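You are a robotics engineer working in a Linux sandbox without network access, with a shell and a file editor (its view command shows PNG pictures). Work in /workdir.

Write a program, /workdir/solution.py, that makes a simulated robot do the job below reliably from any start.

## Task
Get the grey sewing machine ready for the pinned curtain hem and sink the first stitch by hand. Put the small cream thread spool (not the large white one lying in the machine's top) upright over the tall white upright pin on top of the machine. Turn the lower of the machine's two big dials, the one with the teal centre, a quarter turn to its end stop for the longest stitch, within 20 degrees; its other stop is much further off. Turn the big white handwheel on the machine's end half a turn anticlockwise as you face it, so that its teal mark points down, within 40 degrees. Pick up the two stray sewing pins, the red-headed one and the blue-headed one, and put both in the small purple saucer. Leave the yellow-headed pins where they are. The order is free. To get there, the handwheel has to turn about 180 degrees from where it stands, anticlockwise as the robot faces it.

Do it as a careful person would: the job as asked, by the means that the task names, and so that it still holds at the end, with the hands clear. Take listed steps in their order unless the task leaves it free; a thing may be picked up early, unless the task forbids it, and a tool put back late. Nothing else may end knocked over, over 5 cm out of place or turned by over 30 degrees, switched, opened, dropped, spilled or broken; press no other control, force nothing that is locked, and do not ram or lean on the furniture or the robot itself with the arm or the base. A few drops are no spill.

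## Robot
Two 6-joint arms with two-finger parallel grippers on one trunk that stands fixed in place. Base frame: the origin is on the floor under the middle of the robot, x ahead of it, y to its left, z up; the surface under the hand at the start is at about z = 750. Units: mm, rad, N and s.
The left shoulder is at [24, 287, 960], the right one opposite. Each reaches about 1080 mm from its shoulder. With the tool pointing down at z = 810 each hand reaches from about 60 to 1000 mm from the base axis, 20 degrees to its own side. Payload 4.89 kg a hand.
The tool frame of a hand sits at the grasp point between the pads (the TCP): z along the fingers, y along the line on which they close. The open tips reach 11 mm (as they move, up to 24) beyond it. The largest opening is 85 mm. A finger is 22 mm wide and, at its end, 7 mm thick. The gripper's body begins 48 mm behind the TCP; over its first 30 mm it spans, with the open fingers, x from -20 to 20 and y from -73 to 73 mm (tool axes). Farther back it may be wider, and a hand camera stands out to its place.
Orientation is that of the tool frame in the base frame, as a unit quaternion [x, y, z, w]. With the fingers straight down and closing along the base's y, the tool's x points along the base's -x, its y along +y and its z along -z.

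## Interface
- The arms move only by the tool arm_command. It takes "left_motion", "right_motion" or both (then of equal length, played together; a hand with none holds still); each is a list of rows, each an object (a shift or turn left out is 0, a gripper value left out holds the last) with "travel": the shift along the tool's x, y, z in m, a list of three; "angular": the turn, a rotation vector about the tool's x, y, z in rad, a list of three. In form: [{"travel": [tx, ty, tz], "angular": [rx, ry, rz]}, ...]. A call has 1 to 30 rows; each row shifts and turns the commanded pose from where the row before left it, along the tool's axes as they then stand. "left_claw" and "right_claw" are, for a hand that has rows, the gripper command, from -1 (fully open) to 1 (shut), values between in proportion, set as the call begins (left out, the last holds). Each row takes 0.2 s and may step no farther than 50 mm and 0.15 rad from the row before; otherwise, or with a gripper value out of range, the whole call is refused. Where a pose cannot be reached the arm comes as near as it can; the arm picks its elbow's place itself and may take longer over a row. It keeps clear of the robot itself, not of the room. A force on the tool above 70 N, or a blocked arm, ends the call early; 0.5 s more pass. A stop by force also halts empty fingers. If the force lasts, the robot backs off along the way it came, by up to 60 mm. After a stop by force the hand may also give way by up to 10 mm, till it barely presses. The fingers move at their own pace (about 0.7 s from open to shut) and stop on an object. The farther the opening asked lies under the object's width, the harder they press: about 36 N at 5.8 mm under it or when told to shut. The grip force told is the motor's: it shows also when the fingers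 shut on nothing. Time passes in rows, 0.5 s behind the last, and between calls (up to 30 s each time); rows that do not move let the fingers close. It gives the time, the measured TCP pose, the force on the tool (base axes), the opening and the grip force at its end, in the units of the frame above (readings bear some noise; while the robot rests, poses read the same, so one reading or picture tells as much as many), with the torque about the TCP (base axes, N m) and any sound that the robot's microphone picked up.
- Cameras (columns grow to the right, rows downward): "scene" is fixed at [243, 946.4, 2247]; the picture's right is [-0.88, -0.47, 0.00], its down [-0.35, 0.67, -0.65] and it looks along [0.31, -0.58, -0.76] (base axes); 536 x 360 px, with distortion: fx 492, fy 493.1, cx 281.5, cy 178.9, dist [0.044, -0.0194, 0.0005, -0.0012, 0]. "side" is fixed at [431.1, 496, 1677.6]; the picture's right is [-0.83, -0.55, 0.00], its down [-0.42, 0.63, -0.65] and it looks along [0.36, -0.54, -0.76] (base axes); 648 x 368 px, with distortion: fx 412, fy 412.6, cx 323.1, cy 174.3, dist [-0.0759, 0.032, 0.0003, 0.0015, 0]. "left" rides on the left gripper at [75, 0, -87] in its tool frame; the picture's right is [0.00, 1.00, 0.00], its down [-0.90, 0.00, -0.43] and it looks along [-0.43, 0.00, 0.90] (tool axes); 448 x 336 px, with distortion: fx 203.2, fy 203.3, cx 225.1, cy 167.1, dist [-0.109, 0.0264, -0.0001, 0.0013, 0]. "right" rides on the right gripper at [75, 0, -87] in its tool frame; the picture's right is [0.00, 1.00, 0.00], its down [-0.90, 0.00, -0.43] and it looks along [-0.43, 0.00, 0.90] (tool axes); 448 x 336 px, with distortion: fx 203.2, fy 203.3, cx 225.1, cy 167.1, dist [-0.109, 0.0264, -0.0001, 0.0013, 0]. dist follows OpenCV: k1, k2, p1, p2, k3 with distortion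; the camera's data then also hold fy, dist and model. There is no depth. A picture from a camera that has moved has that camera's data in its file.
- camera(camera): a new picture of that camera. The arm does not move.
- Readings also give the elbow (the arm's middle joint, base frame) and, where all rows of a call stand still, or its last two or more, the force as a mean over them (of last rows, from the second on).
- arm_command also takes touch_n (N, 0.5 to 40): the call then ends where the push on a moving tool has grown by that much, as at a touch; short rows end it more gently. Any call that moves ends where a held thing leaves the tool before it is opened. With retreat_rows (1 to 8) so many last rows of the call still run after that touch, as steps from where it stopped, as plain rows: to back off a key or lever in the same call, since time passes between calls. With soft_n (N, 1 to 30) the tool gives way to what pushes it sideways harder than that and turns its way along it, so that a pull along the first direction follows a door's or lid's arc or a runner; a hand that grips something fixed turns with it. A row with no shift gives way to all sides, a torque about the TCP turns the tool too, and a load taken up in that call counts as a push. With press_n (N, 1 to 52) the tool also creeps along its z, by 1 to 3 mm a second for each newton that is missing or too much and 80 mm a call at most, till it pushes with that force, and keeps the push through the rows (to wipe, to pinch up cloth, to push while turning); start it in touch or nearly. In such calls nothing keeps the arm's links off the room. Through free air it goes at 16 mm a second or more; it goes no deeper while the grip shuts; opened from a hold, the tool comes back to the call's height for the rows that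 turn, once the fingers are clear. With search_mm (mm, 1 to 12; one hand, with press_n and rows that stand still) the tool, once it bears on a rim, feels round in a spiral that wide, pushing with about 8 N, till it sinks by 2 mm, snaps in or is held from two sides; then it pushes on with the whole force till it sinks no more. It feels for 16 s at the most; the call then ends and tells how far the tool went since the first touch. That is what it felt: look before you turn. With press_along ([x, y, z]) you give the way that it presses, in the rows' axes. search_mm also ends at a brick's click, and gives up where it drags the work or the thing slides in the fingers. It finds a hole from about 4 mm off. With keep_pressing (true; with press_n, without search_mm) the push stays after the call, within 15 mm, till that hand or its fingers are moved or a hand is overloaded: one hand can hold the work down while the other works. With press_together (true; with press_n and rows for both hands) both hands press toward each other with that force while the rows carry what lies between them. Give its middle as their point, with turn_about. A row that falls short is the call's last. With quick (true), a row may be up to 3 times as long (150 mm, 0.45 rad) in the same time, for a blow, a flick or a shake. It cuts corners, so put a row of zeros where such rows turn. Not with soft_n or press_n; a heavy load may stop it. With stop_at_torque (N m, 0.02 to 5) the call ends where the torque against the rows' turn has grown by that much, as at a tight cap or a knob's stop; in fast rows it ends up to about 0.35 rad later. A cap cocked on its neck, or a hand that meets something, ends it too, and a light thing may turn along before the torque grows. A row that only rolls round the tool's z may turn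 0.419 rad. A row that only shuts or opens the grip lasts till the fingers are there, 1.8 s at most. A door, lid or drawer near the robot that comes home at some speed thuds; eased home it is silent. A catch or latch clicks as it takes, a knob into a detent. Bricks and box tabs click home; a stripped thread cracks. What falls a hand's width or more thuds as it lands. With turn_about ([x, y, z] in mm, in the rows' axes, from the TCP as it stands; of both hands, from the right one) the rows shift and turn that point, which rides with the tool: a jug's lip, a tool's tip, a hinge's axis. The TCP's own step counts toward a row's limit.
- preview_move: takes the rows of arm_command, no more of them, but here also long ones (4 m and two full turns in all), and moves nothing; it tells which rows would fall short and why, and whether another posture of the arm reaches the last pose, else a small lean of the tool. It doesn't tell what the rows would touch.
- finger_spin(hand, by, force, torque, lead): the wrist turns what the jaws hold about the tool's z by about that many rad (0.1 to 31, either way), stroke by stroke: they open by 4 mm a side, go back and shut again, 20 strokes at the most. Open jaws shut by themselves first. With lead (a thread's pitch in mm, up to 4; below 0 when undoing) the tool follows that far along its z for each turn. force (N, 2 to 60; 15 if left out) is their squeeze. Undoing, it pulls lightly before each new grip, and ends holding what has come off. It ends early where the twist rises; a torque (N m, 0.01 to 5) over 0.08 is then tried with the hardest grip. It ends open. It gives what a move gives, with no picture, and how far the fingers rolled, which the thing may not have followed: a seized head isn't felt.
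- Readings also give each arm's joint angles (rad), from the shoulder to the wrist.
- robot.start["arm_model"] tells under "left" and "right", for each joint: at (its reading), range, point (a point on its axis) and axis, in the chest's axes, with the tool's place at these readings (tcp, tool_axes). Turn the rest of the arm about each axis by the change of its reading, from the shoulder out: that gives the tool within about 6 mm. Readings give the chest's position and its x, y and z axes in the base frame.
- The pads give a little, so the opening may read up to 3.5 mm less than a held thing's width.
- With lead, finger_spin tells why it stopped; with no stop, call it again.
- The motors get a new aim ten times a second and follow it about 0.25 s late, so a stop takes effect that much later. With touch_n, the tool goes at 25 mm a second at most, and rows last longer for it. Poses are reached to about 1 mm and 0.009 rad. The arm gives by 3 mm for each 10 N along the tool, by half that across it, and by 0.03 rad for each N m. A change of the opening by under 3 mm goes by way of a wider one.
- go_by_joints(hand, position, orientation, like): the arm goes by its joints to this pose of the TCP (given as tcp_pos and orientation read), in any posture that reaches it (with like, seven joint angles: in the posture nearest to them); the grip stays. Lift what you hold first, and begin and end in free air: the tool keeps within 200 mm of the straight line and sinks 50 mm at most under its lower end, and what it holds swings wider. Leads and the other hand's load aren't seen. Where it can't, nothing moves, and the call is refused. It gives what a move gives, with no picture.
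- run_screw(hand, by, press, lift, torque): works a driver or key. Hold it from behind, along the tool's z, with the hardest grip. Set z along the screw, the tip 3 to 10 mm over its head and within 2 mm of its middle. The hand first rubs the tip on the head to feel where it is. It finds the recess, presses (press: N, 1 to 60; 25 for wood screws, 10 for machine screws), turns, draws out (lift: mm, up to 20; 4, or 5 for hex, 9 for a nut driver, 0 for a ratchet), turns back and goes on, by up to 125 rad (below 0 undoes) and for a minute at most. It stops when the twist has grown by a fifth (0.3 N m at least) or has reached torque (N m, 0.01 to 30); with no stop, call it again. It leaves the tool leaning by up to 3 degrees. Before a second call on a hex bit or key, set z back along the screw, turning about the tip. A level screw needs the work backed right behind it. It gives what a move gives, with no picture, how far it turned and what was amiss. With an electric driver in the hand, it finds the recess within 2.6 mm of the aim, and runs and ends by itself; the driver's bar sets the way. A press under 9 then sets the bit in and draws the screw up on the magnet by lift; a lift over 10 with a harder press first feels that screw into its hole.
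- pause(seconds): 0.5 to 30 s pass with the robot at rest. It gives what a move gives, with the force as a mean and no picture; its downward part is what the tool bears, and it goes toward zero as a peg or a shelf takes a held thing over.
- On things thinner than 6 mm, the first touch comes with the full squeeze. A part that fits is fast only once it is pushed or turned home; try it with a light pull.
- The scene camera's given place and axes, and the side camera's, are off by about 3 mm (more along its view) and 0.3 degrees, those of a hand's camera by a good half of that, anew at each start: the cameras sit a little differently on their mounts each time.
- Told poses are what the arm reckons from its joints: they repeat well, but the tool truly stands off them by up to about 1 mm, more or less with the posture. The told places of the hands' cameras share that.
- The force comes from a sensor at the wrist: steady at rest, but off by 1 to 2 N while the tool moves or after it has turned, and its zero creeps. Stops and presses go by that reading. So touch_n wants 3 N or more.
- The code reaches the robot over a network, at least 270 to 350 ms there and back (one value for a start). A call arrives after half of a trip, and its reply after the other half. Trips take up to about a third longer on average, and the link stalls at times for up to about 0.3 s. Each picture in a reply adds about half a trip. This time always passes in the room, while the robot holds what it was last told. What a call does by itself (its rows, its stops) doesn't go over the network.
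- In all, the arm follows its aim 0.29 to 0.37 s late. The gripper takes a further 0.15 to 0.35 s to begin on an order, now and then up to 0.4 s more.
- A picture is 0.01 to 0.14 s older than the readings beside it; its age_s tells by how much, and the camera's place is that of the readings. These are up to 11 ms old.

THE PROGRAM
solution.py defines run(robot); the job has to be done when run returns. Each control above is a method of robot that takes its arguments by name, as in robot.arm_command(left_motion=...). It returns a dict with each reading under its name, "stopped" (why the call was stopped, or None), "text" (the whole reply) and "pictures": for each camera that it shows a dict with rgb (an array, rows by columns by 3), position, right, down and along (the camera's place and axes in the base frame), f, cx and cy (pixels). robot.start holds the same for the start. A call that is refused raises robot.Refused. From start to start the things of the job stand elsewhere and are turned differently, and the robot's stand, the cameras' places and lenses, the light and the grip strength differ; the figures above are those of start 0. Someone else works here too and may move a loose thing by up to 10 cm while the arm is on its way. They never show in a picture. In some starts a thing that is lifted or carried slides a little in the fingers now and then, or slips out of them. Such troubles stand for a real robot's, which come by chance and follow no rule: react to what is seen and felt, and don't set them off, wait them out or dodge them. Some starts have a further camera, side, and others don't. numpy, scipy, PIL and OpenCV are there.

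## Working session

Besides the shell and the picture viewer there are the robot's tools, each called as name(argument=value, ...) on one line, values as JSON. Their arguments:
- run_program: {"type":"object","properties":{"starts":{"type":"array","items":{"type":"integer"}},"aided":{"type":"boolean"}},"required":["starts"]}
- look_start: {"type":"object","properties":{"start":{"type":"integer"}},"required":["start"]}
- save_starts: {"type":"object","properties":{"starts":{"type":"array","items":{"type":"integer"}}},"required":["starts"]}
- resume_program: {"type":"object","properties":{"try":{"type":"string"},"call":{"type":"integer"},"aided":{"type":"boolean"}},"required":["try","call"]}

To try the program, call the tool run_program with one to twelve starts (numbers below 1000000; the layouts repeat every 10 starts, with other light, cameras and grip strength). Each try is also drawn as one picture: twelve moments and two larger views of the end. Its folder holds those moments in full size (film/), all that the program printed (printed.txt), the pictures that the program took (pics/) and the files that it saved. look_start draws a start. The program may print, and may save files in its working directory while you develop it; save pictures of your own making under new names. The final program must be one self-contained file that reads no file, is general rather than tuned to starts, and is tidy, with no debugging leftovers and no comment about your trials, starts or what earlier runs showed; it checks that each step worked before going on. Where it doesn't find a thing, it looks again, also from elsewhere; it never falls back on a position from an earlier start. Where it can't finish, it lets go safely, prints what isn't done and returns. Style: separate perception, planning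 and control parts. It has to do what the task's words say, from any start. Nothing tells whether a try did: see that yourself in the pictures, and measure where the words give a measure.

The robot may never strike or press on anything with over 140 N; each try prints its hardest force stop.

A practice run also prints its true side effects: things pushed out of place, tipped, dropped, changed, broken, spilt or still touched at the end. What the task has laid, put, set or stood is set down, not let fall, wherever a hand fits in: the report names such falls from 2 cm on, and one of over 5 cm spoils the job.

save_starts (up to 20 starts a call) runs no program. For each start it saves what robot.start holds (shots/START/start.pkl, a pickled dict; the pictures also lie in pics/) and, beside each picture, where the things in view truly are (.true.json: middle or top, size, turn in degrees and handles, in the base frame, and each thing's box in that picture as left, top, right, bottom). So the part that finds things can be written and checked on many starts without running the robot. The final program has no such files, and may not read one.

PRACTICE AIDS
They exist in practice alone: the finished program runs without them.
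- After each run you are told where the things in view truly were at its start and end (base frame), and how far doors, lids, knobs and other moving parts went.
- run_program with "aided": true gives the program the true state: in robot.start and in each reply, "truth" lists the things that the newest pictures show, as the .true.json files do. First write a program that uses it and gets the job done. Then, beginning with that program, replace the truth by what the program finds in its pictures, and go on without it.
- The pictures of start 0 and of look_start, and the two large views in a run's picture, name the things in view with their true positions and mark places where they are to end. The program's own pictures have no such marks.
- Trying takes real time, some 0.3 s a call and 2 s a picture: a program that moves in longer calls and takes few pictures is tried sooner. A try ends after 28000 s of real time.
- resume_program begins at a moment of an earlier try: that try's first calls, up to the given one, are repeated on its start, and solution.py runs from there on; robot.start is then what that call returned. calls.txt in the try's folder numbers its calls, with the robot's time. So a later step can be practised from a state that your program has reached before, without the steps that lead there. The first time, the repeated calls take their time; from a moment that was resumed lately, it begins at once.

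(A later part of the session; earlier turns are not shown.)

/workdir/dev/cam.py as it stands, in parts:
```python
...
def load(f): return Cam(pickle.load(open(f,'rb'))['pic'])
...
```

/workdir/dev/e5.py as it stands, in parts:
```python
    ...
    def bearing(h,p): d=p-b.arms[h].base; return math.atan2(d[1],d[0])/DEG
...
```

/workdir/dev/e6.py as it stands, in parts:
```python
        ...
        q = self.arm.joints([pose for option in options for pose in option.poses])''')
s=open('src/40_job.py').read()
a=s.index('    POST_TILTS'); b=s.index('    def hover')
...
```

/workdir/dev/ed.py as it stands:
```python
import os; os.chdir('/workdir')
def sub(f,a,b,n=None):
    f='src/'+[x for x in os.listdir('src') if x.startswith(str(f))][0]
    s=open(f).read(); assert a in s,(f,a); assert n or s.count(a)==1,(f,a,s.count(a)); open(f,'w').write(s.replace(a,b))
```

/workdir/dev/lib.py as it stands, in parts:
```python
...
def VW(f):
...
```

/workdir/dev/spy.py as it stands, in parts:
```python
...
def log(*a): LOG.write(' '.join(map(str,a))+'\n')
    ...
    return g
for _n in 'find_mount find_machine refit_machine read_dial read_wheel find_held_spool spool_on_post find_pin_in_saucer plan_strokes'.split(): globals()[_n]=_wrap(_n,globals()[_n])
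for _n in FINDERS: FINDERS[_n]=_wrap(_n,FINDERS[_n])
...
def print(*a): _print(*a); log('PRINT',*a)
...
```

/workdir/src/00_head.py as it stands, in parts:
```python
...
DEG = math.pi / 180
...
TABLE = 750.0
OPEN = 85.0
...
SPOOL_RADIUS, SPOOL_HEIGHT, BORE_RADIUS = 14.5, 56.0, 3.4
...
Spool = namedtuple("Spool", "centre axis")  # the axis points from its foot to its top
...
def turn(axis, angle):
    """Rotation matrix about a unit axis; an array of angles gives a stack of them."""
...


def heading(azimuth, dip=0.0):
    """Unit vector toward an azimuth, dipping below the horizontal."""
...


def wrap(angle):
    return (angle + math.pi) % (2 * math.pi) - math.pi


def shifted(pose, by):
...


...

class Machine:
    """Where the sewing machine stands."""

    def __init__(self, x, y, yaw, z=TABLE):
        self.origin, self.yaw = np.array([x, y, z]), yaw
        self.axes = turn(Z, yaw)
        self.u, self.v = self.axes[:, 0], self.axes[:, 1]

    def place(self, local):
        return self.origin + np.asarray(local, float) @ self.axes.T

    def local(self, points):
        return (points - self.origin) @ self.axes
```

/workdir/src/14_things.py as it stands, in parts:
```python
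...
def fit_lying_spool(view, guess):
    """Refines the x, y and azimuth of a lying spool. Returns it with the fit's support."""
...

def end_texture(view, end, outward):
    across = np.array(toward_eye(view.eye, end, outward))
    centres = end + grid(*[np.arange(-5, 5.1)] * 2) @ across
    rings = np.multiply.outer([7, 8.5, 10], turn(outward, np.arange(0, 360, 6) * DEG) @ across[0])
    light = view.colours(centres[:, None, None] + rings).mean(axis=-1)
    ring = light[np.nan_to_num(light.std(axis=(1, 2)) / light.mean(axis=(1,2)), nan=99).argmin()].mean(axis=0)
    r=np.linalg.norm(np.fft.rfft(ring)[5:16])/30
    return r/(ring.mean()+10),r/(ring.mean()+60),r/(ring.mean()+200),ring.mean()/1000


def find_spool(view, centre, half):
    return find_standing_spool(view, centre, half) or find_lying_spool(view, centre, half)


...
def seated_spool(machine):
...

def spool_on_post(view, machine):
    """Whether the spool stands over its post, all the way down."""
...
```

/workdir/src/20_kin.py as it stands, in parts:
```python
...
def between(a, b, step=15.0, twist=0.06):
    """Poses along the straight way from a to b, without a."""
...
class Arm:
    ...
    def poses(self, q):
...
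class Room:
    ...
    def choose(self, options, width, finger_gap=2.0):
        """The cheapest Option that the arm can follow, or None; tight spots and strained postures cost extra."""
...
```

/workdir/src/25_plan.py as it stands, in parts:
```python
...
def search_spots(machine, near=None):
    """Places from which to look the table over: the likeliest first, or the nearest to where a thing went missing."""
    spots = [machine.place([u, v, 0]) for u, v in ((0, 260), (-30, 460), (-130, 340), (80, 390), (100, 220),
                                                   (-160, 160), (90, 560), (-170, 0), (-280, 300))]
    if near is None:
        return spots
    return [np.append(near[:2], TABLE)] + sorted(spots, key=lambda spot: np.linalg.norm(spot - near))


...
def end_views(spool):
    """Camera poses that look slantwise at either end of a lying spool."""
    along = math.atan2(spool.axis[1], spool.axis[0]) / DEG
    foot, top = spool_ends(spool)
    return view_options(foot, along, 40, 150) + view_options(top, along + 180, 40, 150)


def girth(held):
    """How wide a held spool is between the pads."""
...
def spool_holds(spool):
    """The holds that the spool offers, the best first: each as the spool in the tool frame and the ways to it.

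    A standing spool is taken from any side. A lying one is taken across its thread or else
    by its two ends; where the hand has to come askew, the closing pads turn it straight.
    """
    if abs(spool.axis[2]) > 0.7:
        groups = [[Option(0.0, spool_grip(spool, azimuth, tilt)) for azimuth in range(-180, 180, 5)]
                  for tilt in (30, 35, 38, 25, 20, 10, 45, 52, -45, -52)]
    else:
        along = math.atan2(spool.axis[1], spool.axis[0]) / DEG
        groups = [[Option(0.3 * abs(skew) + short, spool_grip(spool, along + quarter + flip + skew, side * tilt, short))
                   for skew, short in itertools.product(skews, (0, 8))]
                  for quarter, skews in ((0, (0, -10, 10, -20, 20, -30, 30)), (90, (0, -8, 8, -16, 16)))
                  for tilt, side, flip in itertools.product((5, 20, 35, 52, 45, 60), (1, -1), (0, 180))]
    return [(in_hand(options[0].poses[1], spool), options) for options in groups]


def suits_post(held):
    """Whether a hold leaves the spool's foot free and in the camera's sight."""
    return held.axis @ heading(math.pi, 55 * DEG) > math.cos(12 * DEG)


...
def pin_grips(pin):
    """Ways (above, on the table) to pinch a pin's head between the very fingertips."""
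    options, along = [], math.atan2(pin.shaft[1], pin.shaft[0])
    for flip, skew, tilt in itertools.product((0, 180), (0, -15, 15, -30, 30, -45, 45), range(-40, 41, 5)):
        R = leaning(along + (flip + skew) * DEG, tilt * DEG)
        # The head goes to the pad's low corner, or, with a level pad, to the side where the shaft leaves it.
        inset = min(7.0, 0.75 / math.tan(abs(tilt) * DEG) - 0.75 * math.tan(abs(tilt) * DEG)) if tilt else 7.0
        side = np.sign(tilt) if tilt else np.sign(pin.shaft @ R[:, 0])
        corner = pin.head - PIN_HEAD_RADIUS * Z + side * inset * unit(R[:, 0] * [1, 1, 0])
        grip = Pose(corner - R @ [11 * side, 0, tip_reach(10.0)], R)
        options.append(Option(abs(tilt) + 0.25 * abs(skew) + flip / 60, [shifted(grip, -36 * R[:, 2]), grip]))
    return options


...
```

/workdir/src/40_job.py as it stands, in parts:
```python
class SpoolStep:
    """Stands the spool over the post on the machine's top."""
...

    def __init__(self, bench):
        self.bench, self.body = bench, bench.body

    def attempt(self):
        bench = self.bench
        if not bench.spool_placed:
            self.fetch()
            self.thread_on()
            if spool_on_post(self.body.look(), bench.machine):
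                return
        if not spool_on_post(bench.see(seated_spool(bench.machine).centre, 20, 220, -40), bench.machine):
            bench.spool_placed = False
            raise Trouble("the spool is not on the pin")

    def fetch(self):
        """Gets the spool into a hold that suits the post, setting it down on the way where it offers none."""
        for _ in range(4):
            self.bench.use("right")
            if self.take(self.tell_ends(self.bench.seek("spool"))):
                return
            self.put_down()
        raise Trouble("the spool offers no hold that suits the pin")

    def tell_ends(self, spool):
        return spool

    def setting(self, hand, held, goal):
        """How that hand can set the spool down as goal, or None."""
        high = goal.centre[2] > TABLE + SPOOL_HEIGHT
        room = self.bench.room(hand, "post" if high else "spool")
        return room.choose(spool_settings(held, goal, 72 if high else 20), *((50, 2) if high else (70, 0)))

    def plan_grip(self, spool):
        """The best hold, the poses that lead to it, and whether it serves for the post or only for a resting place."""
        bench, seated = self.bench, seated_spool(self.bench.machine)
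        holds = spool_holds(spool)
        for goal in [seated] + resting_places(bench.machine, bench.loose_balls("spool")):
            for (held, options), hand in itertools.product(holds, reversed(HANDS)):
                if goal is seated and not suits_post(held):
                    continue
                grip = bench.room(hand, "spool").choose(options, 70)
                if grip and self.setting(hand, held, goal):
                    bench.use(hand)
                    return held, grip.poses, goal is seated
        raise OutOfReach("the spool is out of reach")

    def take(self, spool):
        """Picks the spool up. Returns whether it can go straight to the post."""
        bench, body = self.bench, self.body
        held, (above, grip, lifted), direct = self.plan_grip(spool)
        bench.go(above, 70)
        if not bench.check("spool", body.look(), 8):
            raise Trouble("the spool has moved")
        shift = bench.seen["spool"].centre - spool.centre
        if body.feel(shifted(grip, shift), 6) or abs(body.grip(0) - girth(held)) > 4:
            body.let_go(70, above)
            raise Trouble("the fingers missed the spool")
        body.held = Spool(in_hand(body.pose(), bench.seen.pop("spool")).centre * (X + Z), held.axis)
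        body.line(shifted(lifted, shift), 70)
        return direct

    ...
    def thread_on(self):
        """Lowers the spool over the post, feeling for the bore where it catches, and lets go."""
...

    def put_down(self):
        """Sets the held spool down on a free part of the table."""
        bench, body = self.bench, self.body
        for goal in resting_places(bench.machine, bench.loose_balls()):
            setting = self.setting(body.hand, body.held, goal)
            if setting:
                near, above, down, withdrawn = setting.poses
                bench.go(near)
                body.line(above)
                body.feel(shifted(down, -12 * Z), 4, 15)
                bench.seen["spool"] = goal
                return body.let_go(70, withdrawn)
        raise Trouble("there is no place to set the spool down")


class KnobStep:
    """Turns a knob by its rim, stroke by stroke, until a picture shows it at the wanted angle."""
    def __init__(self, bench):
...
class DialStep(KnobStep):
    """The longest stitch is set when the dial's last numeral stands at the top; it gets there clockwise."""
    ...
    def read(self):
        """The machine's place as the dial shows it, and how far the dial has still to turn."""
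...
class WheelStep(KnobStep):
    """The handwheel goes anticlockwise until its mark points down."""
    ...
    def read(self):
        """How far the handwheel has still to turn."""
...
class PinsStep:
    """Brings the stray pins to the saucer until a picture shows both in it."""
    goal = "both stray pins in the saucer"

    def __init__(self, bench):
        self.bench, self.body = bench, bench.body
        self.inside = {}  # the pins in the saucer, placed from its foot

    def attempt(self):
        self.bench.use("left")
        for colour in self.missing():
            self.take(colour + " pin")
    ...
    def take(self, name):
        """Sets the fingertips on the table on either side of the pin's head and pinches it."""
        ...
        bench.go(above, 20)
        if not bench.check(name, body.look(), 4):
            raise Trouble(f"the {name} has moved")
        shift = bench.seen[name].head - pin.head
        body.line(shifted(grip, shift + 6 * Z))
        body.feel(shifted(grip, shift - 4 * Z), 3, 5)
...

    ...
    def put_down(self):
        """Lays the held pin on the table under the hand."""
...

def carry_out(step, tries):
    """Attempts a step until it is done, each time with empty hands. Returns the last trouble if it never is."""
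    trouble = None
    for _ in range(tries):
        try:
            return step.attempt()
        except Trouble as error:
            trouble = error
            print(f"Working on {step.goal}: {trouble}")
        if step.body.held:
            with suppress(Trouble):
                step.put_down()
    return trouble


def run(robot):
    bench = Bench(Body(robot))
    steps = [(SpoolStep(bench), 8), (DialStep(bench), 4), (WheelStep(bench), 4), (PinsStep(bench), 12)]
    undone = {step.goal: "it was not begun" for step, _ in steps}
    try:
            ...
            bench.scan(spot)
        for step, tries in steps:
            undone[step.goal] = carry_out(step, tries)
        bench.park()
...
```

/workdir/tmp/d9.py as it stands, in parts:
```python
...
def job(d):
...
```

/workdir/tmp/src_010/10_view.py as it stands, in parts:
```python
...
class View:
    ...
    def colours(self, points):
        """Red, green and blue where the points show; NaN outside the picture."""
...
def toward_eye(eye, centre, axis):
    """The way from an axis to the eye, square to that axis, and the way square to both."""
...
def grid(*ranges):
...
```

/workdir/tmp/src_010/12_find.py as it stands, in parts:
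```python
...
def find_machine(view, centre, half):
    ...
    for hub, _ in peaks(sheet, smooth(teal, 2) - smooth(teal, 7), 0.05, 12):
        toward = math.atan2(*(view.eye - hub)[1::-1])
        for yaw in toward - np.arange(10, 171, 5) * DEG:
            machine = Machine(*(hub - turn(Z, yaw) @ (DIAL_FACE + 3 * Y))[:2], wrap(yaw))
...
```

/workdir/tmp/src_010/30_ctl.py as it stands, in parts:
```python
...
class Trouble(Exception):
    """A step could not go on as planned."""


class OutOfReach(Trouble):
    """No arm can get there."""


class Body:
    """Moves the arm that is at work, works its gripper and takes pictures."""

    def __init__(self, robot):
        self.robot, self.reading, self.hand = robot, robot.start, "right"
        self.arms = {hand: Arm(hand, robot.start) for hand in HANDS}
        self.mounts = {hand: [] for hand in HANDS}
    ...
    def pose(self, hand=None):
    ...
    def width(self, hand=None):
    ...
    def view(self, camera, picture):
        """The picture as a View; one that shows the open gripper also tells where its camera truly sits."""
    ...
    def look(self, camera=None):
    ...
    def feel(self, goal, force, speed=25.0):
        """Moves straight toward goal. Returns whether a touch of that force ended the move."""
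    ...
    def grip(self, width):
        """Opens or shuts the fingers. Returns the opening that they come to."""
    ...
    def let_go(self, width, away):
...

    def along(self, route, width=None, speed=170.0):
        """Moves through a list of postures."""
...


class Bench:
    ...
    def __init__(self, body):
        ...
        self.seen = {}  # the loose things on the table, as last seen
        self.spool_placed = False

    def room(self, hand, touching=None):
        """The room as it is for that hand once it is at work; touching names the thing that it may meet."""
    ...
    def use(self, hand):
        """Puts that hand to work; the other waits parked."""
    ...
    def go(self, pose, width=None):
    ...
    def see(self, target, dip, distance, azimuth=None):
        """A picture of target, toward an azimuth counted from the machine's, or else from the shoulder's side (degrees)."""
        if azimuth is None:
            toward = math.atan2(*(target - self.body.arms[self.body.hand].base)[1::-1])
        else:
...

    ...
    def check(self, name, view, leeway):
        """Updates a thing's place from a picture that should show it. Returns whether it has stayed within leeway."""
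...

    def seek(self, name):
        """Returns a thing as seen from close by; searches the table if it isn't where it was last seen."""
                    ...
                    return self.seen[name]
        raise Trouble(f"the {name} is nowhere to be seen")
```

```bash
cd /workdir; python3 - <<'E'
import sys; sys.path.insert(0,'dev')
from ed import *
s=open('src/14_things.py').read()
a=s.index('def end_texture'); b=s.index('def find_spool(')
new='''def right_way_round(view, spool):
    """The spool with its axis toward its top, told by the end that faces the camera: the top has spokes, the foot is plain."""
    near = spool if stands(spool) else fit_lying_spool(view, np.append(spool.centre[:2], bearing(spool.axis)))[0]
    outward = near.axis * np.sign((view.eye - near.centre) @ near.axis)
    across = np.array(toward_eye(view.eye, near.centre, outward))
    middles = near.centre + SPOOL_HEIGHT / 2 * outward + grid(*[np.arange(-5, 5.1)] * 2) @ across
    rings = np.multiply.outer([7, 8.5, 10], turn(outward, np.arange(0, 360, 6) * DEG) @ across[0])
    light = np.log(view.colours(middles[:, None, None] + rings).mean(axis=-1) + 200)
    ring = light[np.nan_to_num(light.std(axis=(1, 2)), nan=9).argmin()].mean(axis=0)
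    plain = np.linalg.norm(np.fft.rfft(ring)[5:16]) < 0.19
    return Spool(spool.centre, spool.axis * np.sign(spool.axis @ outward) * (-1 if plain else 1))


'''
open('src/14_things.py','w').write(s[:a]+new+s[b:])
sub('00','''def wrap(angle):''','''def bearing(v):
    """The azimuth of a vector."""
    return math.atan2(v[1], v[0])


def wrap(angle):''')
sub('00','''class Machine:''','''def stands(spool):
    return abs(spool.axis[2]) > 0.7


class Machine:''')
sub(12,"toward = math.atan2(*(view.eye - hub)[1::-1])\n        for yaw in toward - np","for yaw in bearing(view.eye - hub) - np")
sub(25,"along = math.atan2(spool.axis[1], spool.axis[0]) / DEG","along = bearing(spool.axis) / DEG",2)
sub(25,"math.atan2(pin.shaft[1], pin.shaft[0])","bearing(pin.shaft)")
sub(25,"if abs(spool.axis[2]) > 0.7:","if stands(spool):")
sub(25,"held.axis @ heading(math.pi, 55 * DEG) > math.cos(12 * DEG)","held.axis @ heading(math.pi, 60 * DEG) > math.cos(6 * DEG)")
sub(25,"(30, 35, 38, 25, 20, 10, 45, 52, -45, -52)","(30, 35, 25, 20, 10, 45, 52, -45, -52)")
sub(25,'''    spots = [machine.place([u, v, 0]) for u, v in ((0, 260), (-30, 460), (-130, 340), (80, 390), (100, 220),
                                                   (-160, 160), (90, 560), (-170, 0), (-280, 300))]
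''','''    spots = [machine.place([u, v, 0]) for u, v in ((0, 260), (-30, 460), (-130, 340), (80, 390), (100, 200), (-160, 160),
                                                   (90, 560), (-170, 0), (210, 260), (210, 460), (-280, 300), (-160, 560),
                                                   (-290, 80), (-290, 500), (-40, 140))]
''')
sub(40,"toward = math.atan2(*(target - self.body.arms[self.body.hand].base)[1::-1])","toward = bearing(target - self.body.arms[self.body.hand].base)")
sub(30,'''    """A step could not go on as planned."""


class OutOfReach(Trouble):
    """No arm can get there."""
''','''    """A step could not go on as planned."""
    weight = 1  # how many of a step's tries it uses up


class OutOfReach(Trouble):
    """No arm can get there."""
    weight = 3


class Missing(Trouble):
    """A search of the whole table didn't show the thing."""
    weight = 10
''')
sub(30,'''    def along(self, route''','''    def set_down(self):
        """Lowers what is held onto whatever is under the hand, and lets go."""
        start = self.pose()
        self.feel(shifted(start, (TABLE - start.p[2]) * Z), 3)
        self.let_go(self.width() + 16, start)

    def along(self, route''')
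sub(40,'''    def put_down(self):
        """Lays the held pin on the table under the hand."""
        start = self.body.pose()
        self.body.feel(shifted(start, (TABLE - start.p[2]) * Z), 3)
        self.body.let_go(20, start)
''','''    def put_down(self):
        self.body.set_down()
''')
sub(40,'''    def seek(self, name):''','''    def last_look(self, name, leeway):
        """From just above a thing: how far it lies from where it was seen.

        It can be hard to make out from here, so a thing that was doubted before and has lain still since counts as there.
        """
        thing = self.seen[name]
        if not self.check(name, self.body.look(), leeway):
            if self.doubted is None or np.linalg.norm(self.doubted - thing[0]) > leeway:
                self.doubted = thing[0]
                raise Trouble(f"the {name} is not seen where it was")
            self.seen[name] = thing
        self.doubted = None
        return self.seen[name][0] - thing[0]

    def seek(self, name):''')
sub(40,'''        self.spool_placed = False

    def room''','''        self.doubted = None  # where a thing didn't show just before a grip
        self.spool_placed = False

    def room''')
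sub(40,'raise Trouble(f"the {name} is nowhere to be seen")','raise Missing(f"the {name} is nowhere to be seen")')
s=open('src/40_job.py').read()
a=s.index('''    def __init__(self, bench):
        self.bench, self.body = bench, bench.body

    def attempt(self):
        bench = self.bench'''); b=s.index('    def setting(self')
s=s[:a]+'''    def __init__(self, bench):
        self.bench, self.body = bench, bench.body
        self.handled = False
        self.missed = []  # the grips that have come to nothing

    def attempt(self):
        bench = self.bench
        if bench.spool_placed and self.seated():
            return
        self.fetch()
        bench.spool_placed = True
        self.thread_on()
        if not (spool_on_post(self.body.look(), bench.machine) or self.seated()):
            raise Trouble("the spool is not on the pin")

    def seated(self):
        """Looks at the post from the side."""
        bench = self.bench
        bench.spool_placed = spool_on_post(bench.see(seated_spool(bench.machine).centre, 20, 220, -40), bench.machine)
        return bench.spool_placed

    def fetch(self):
        """Gets the spool into a hold that suits the post, setting it down on the way where it offers none."""
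        for _ in range(5):
            self.bench.use("right")
            if self.take(self.tell_ends(self.bench.seek("spool"))):
                return
            self.put_down()
        raise Trouble("the spool offers no hold that suits the pin")

    def tell_ends(self, spool):
        """Finds out which end is the top, unless the spool still stands as it was put out."""
        if stands(spool) and not self.handled:
            return spool
        if not stands(spool):
            with suppress(OutOfReach):
                self.bench.go(*self.bench.choose(end_views(spool), OPEN, 20), OPEN)
        return right_way_round(self.body.look(), spool)

'''+s[b:]
open('src/40_job.py','w').write(s)
sub(40,'''        holds = spool_holds(spool)
''','''        holds = [(held, untried(options, self.missed)) for held, options in spool_holds(spool)]
''')
sub(25,'''def suits_post''','''def untried(options, missed):
    """Those ways to a grip that differ clearly from the grips that have missed."""
    return [option for option in options if all(len(between(option.poses[1], grip, 20, 25 * DEG)) > 1 for grip in missed)]


def suits_post''')
sub(40,'''        if not bench.check("spool", body.look(), 8):
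            raise Trouble("the spool has moved")
        shift = bench.seen["spool"].centre - spool.centre
        if body.feel(shifted(grip, shift), 6) or abs(body.grip(0) - girth(held)) > 4:
            body.let_go(70, above)
''','''        shift = bench.last_look("spool", 8)
        self.handled = True
        if body.feel(shifted(grip, shift), 6) or not -4 < body.grip(0) - girth(held) < 8:
            self.missed = self.missed[-2:] + [grip]
            body.let_go(70, above)
''')
sub(40,'''        if not bench.check(name, body.look(), 4):
            raise Trouble(f"the {name} has moved")
        shift = bench.seen[name].head - pin.head
''','''        shift = bench.last_look(name, 4)
''')
sub(40,'''    trouble = None
    for _ in range(tries):
        try:
            return step.attempt()
        except Trouble as error:
            trouble = error
            print(f"Working on {step.goal}: {trouble}")
        if step.body.held:
            with suppress(Trouble):
                step.put_down()
    return trouble
''','''    trouble = None
    while tries > 0:
        try:
            return step.attempt()
        except Trouble as error:
            trouble, tries = error, tries - error.weight
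            print(f"Working on {step.goal}: {trouble}")
        for free_hand in (step.put_down, step.body.set_down):
            if step.body.held:
                with suppress(Trouble):
                    free_hand()
    return trouble
''')
sub(40,"(SpoolStep(bench), 8), (DialStep(bench), 4), (WheelStep(bench), 4), (PinsStep(bench), 12)","(SpoolStep(bench), 20), (DialStep(bench), 5), (WheelStep(bench), 5), (PinsStep(bench), 20)")
E
grep -n "put_down\|class .*Step" src/40_job.py; cat tmp/f1.py; cat dev/fake.py
```

```text
1:class SpoolStep:
25:            self.put_down()
100:    def put_down(self):
115:class KnobStep:
150:class DialStep(KnobStep):
174:class WheelStep(KnobStep):
196:class PinsStep:
261:    def put_down(self):
279:                step.put_down()
import sys,os,importlib.util; sys.path.insert(0,'/workdir/dev')
os.makedirs('/workdir/tmp/fk',exist_ok=True); os.chdir('/workdir/tmp/fk')
sp=importlib.util.spec_from_file_location('m','/workdir/solution.py'); m=importlib.util.module_from_spec(sp); sp.loader.exec_module(m)
from fake import *
n=int(sys.argv[1]); F=Fake(m,n,[]); F.r['stopped']=None
M=m.Machine(792,-241,-.18)
m.Bench.locate_machine=lambda s:(setattr(s,'machine',M),s.use('left'))
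m.find_mount=lambda *a:None; m.refit_machine=lambda v,e,M:M; m.find_held_spool=lambda *a:None
for k in m.FINDERS: m.FINDERS[k]=lambda *a:None
m.FINDERS['saucer']=lambda *a:m.Saucer(np.array([727,45,750.]))
cam=F.camera; cnt=[0]
def camera(camera):
    r=cam(camera); cnt[0]+=1
    if cnt[0]>2: r['truth']=[]
    return r
F.camera=camera
pg=m.SpoolStep.plan_grip; G=[29]
def plan(s,sp): r=pg(s,sp); G[0]=m.girth(r[0]); m.log('GRIP',s.body.hand,m._r(r[0]),r[2]); return r
m.SpoolStep.plan_grip=plan
gr=m.Body.grip; m.Body.grip=lambda s,w:gr(s,w or G[0])
m.run(F)
# a kinematic stand-in for the robot, to catch plain errors before a real try
import pickle,json,glob,numpy as np
from scipy.spatial.transform import Rotation
class Fake:
    class Refused(Exception): pass
    def __init__(s,m,n,pins):
        s.m=m; s.start=pickle.load(open(f'/workdir/shots/{n}/start.pkl','rb'))
        s.start['truth']=json.load(open(f'/workdir/shots/{n}/pics/000_scene.true.json'))['things']+[{'name':'loose pin','centre':[x,y,751],'yaw':w} for x,y,w in pins]
        s.r=dict(s.start); s.arms={h:m.Arm(h,s.start) for h in m.HANDS}
    def camera(s,camera): return dict(s.r,pictures=s.start['pictures'])
    def pause(s,seconds): return dict(s.r)
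    def arm_command(s,**k):
        for h in s.m.HANDS:
            if h+'_motion' not in k: continue
            p=np.array(s.r[h+'_tcp_pos']); R=Rotation.from_quat(s.r[h+'_orientation']).as_matrix()
            assert 1<=len(k[h+'_motion'])<=30
            for row in k[h+'_motion']:
                assert np.linalg.norm(row['travel'])<=.05 and np.linalg.norm(row['angular'])<=.15
                p=p+R@row['travel']*1000; R=R@Rotation.from_rotvec(row['angular']).as_matrix(); s.r['clock']+=.2
            a=s.arms[h]; lo,hi=a.low,a.high; a.low,a.high=lo-.1,hi+.1; q=a.joints([s.m.Pose(p,R)])[0]; a.low,a.high=lo,hi; assert not np.isnan(q).any()
            s.r.update({h+'_tcp_pos':p.round(1).tolist(),h+'_orientation':Rotation.from_matrix(R).as_quat().tolist(),h+'_joint angles':np.insert(q,2,0).tolist()})
            if h+'_claw' in k: s.r[h+'_width']=(1-k[h+'_claw'])*42.5
        s.r['clock']+=1
        return dict(s.r,pictures={},text='')Traceback (most recent call last):
  File "<stdin>", line 43, in <module>
  File "/workdir/dev/ed.py", line 4, in sub
    s=open(f).read(); assert a in s,(f,a); assert n or s.count(a)==1,(f,a,s.count(a)); open(f,'w').write(s.replace(a,b))
                             ^^^^^^
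AssertionError: ('src/40_job.py', 'toward = math.atan2(*(target - self.body.arms[self.body.hand].base)[1::-1])')
```

```bash
cd /workdir; python3 - <<'E'
import sys; sys.path.insert(0,'dev')
from ed import *
sub(30,"toward = math.atan2(*(target - self.body.arms[self.body.hand].base)[1::-1])","toward = bearing(target - self.body.arms[self.body.hand].base)")
sub(30,'''    """A step could not go on as planned."""


class OutOfReach(Trouble):
    """No arm can get there."""
''','''    """A step could not go on as planned."""
    weight = 1  # how many of a step's tries it uses up


class OutOfReach(Trouble):
    """No arm can get there."""
    weight = 3


class Missing(Trouble):
    """A search of the whole table didn't show the thing."""
    weight = 10
''')
sub(30,'''    def along(self, route''','''    def set_down(self):
        """Lowers what is held onto whatever is under the hand, and lets go."""
        start = self.pose()
        self.feel(shifted(start, (TABLE - start.p[2]) * Z), 3)
        self.let_go(self.width() + 16, start)

    def along(self, route''')
sub(40,'''
    def put_down(self):
        """Lays the held pin on the table under the hand."""
        start = self.body.pose()
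        self.body.feel(shifted(start, (TABLE - start.p[2]) * Z), 3)
        self.body.let_go(20, start)
''','')
sub(30,'''    def seek(self, name):''','''    def last_look(self, name, leeway):
        """From just above a thing: how far it lies from where it was seen.

        It can be hard to make out from here, so a thing that was doubted before and has lain still since counts as there.
        """
        thing = self.seen[name]
        if not self.check(name, self.body.look(), leeway):
            if self.doubted is None or np.linalg.norm(self.doubted - thing[0]) > leeway:
                self.doubted = thing[0]
                raise Trouble(f"the {name} is not seen where it was")
            self.seen[name] = thing
        self.doubted = None
        return self.seen[name][0] - thing[0]

    def seek(self, name):''')
sub(30,'''        self.spool_placed = False

    def room''','''        self.doubted = None  # where a thing didn't show just before a grip
        self.spool_placed = False

    def room''')
sub(30,'raise Trouble(f"the {name} is nowhere to be seen")','raise Missing(f"the {name} is nowhere to be seen")')
s=open('src/40_job.py').read()
b=s.index('    def setting(self')
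s='''class Step:
    """One part of the job. Its attempt() does what is still to do and checks the result, or raises Trouble."""
    goal, tries = "", 5

    def __init__(self, bench):
        self.bench, self.body = bench, bench.body

    def put_down(self):
        self.body.set_down()

    def carry_out(self):
        """Attempts the step until it is done, each time with empty hands. Returns the last trouble if it never is."""
        trouble, tries = None, self.tries
        while tries > 0:
            try:
                return self.attempt()
            except Trouble as error:
                trouble, tries = error, tries - error.weight
                print(f"Working on {self.goal}: {trouble}")
            for free_hand in (self.put_down, self.body.set_down):
                if self.body.held:
                    with suppress(Trouble):
                        free_hand()
        return trouble


class SpoolStep(Step):
    """Stands the spool over the post on the machine's top."""
    goal, tries = "the spool on its pin", 20

    def __init__(self, bench):
        super().__init__(bench)
        self.handled = False
        self.missed = []  # the latest grips that have come to nothing

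    def attempt(self):
        bench = self.bench
        if bench.spool_placed and self.seated():
            return
        self.fetch()
        bench.spool_placed = True
        self.thread_on()
        if not (spool_on_post(self.body.look(), bench.machine) or self.seated()):
            raise Trouble("the spool is not on the pin")

    def seated(self):
        """Looks at the post from the side."""
        bench = self.bench
        bench.spool_placed = spool_on_post(bench.see(seated_spool(bench.machine).centre, 20, 220, -40), bench.machine)
        return bench.spool_placed

    def fetch(self):
        """Gets the spool into a hold that suits the post, setting it down on the way where it offers none."""
        for _ in range(5):
            self.bench.use("right")
            if self.take(self.tell_ends(self.bench.seek("spool"))):
                return
            self.put_down()
        raise Trouble("the spool offers no hold that suits the pin")

    def tell_ends(self, spool):
        """Finds out which end is the top, unless the spool still stands as it was put out."""
        if stands(spool) and not self.handled:
            return spool
        if not stands(spool):
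            with suppress(OutOfReach):
                self.bench.go(*self.bench.choose(end_views(spool), OPEN, 20), OPEN)
        return right_way_round(self.body.look(), spool)

'''+s[b:]
s=s[:s.index('def carry_out(step')]+s[s.index('def run(robot)'):]
open('src/40_job.py','w').write(s)
sub(40,'''        holds = spool_holds(spool)
''','''        holds = [(held, untried(options, self.missed)) for held, options in spool_holds(spool)]
''')
sub(25,'''def suits_post''','''def untried(options, missed):
    """Those ways to a grip that differ clearly from the grips that have missed."""
    return [option for option in options if all(len(between(option.poses[1], grip, 20, 25 * DEG)) > 1 for grip in missed)]


def suits_post''')
sub(40,'''        if not bench.check("spool", body.look(), 8):
            raise Trouble("the spool has moved")
        shift = bench.seen["spool"].centre - spool.centre
        if body.feel(shifted(grip, shift), 6) or abs(body.grip(0) - girth(held)) > 4:
            body.let_go(70, above)
''','''        shift = bench.last_look("spool", 8)
        self.handled = True
        if body.feel(shifted(grip, shift), 6) or not -4 < body.grip(0) - girth(held) < 8:
            self.missed = self.missed[-2:] + [grip]
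            body.let_go(70, above)
''')
sub(40,'''        if not bench.check(name, body.look(), 4):
            raise Trouble(f"the {name} has moved")
        shift = bench.seen[name].head - pin.head
''','''        shift = bench.last_look(name, 4)
''')
sub(40,'''class KnobStep:
    """Turns a knob by its rim, stroke by stroke, until a picture shows it at the wanted angle."""

    def __init__(self, bench):
        self.bench, self.body = bench, bench.body
''','''class KnobStep(Step):
    """Turns a knob by its rim, stroke by stroke, until a picture shows it at the wanted angle."""
''')
sub(40,'''class PinsStep:''','class PinsStep(Step):')
sub(40,'''    goal = "both stray pins in the saucer"

    def __init__(self, bench):
        self.bench, self.body = bench, bench.body
''','''    goal, tries = "both stray pins in the saucer", 20

    def __init__(self, bench):
        super().__init__(bench)
''')
sub(40,"(SpoolStep(bench), 8), (DialStep(bench), 4), (WheelStep(bench), 4), (PinsStep(bench), 12)","SpoolStep(bench), DialStep(bench), WheelStep(bench), PinsStep(bench)")
sub(40,"for step, _ in steps","for step in steps")
sub(40,'''        for step, tries in steps:
            undone[step.goal] = carry_out(step, tries)''','''        for step in steps:
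            undone[step.goal] = step.carry_out()''')
E
sed -i "s/find_pin_in_saucer plan_strokes/find_pin_in_saucer plan_strokes right_way_round/" dev/spy.py
cd tmp; cat > d11.py <<'E'
from d1 import *
D=pickle.load(open('D.pkl','rb')); ok=[]
for k,tag,f,s,occ in D:
    s=Spool(*s); ly=abs(s.axis[2])<.5
    if s.centre[2]>790 or not ('end_view' in tag or (not ly and 'inspect' in tag)): continue
    r=right_way_round(VW(f),Spool(s.centre+np.random.uniform(-2,2,3)*[1,1,0],s.axis*np.random.choice([-1,1]))); ok.append(r.axis@s.axis>0)
print(sum(ok),len(ok))
E
OMP_NUM_THREADS=1 python3 d11.py; OMP_NUM_THREADS=1 python3 d9.py && OMP_NUM_THREADS=1 python3 d10.py | grep -v stand; cd ..; ./mk.sh spy drop
```

```text
58 58
('empty', 30) {True: 515, False: 1}
('lying check', 30) {'ok': 54, 'none': 4, 'off': 1}
('lying check', 220) {'ok': 47, 'none': 12}
('lying end', 30) {'ok': 30, 'none': 8}
('lying end', 220) {'ok': 20, 'none': 18}
('lying far', 30) {'ok': 71, 'none': 4, 'off': 1}
('lying far', 220) {'ok': 68, 'none': 8}
('lying insp', 30) {'ok': 56, 'none': 2, 'false': 1}
('lying insp', 220) {'ok': 55, 'none': 4}
19 1.176448642617405
1621 solution.py
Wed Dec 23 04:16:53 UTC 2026
```

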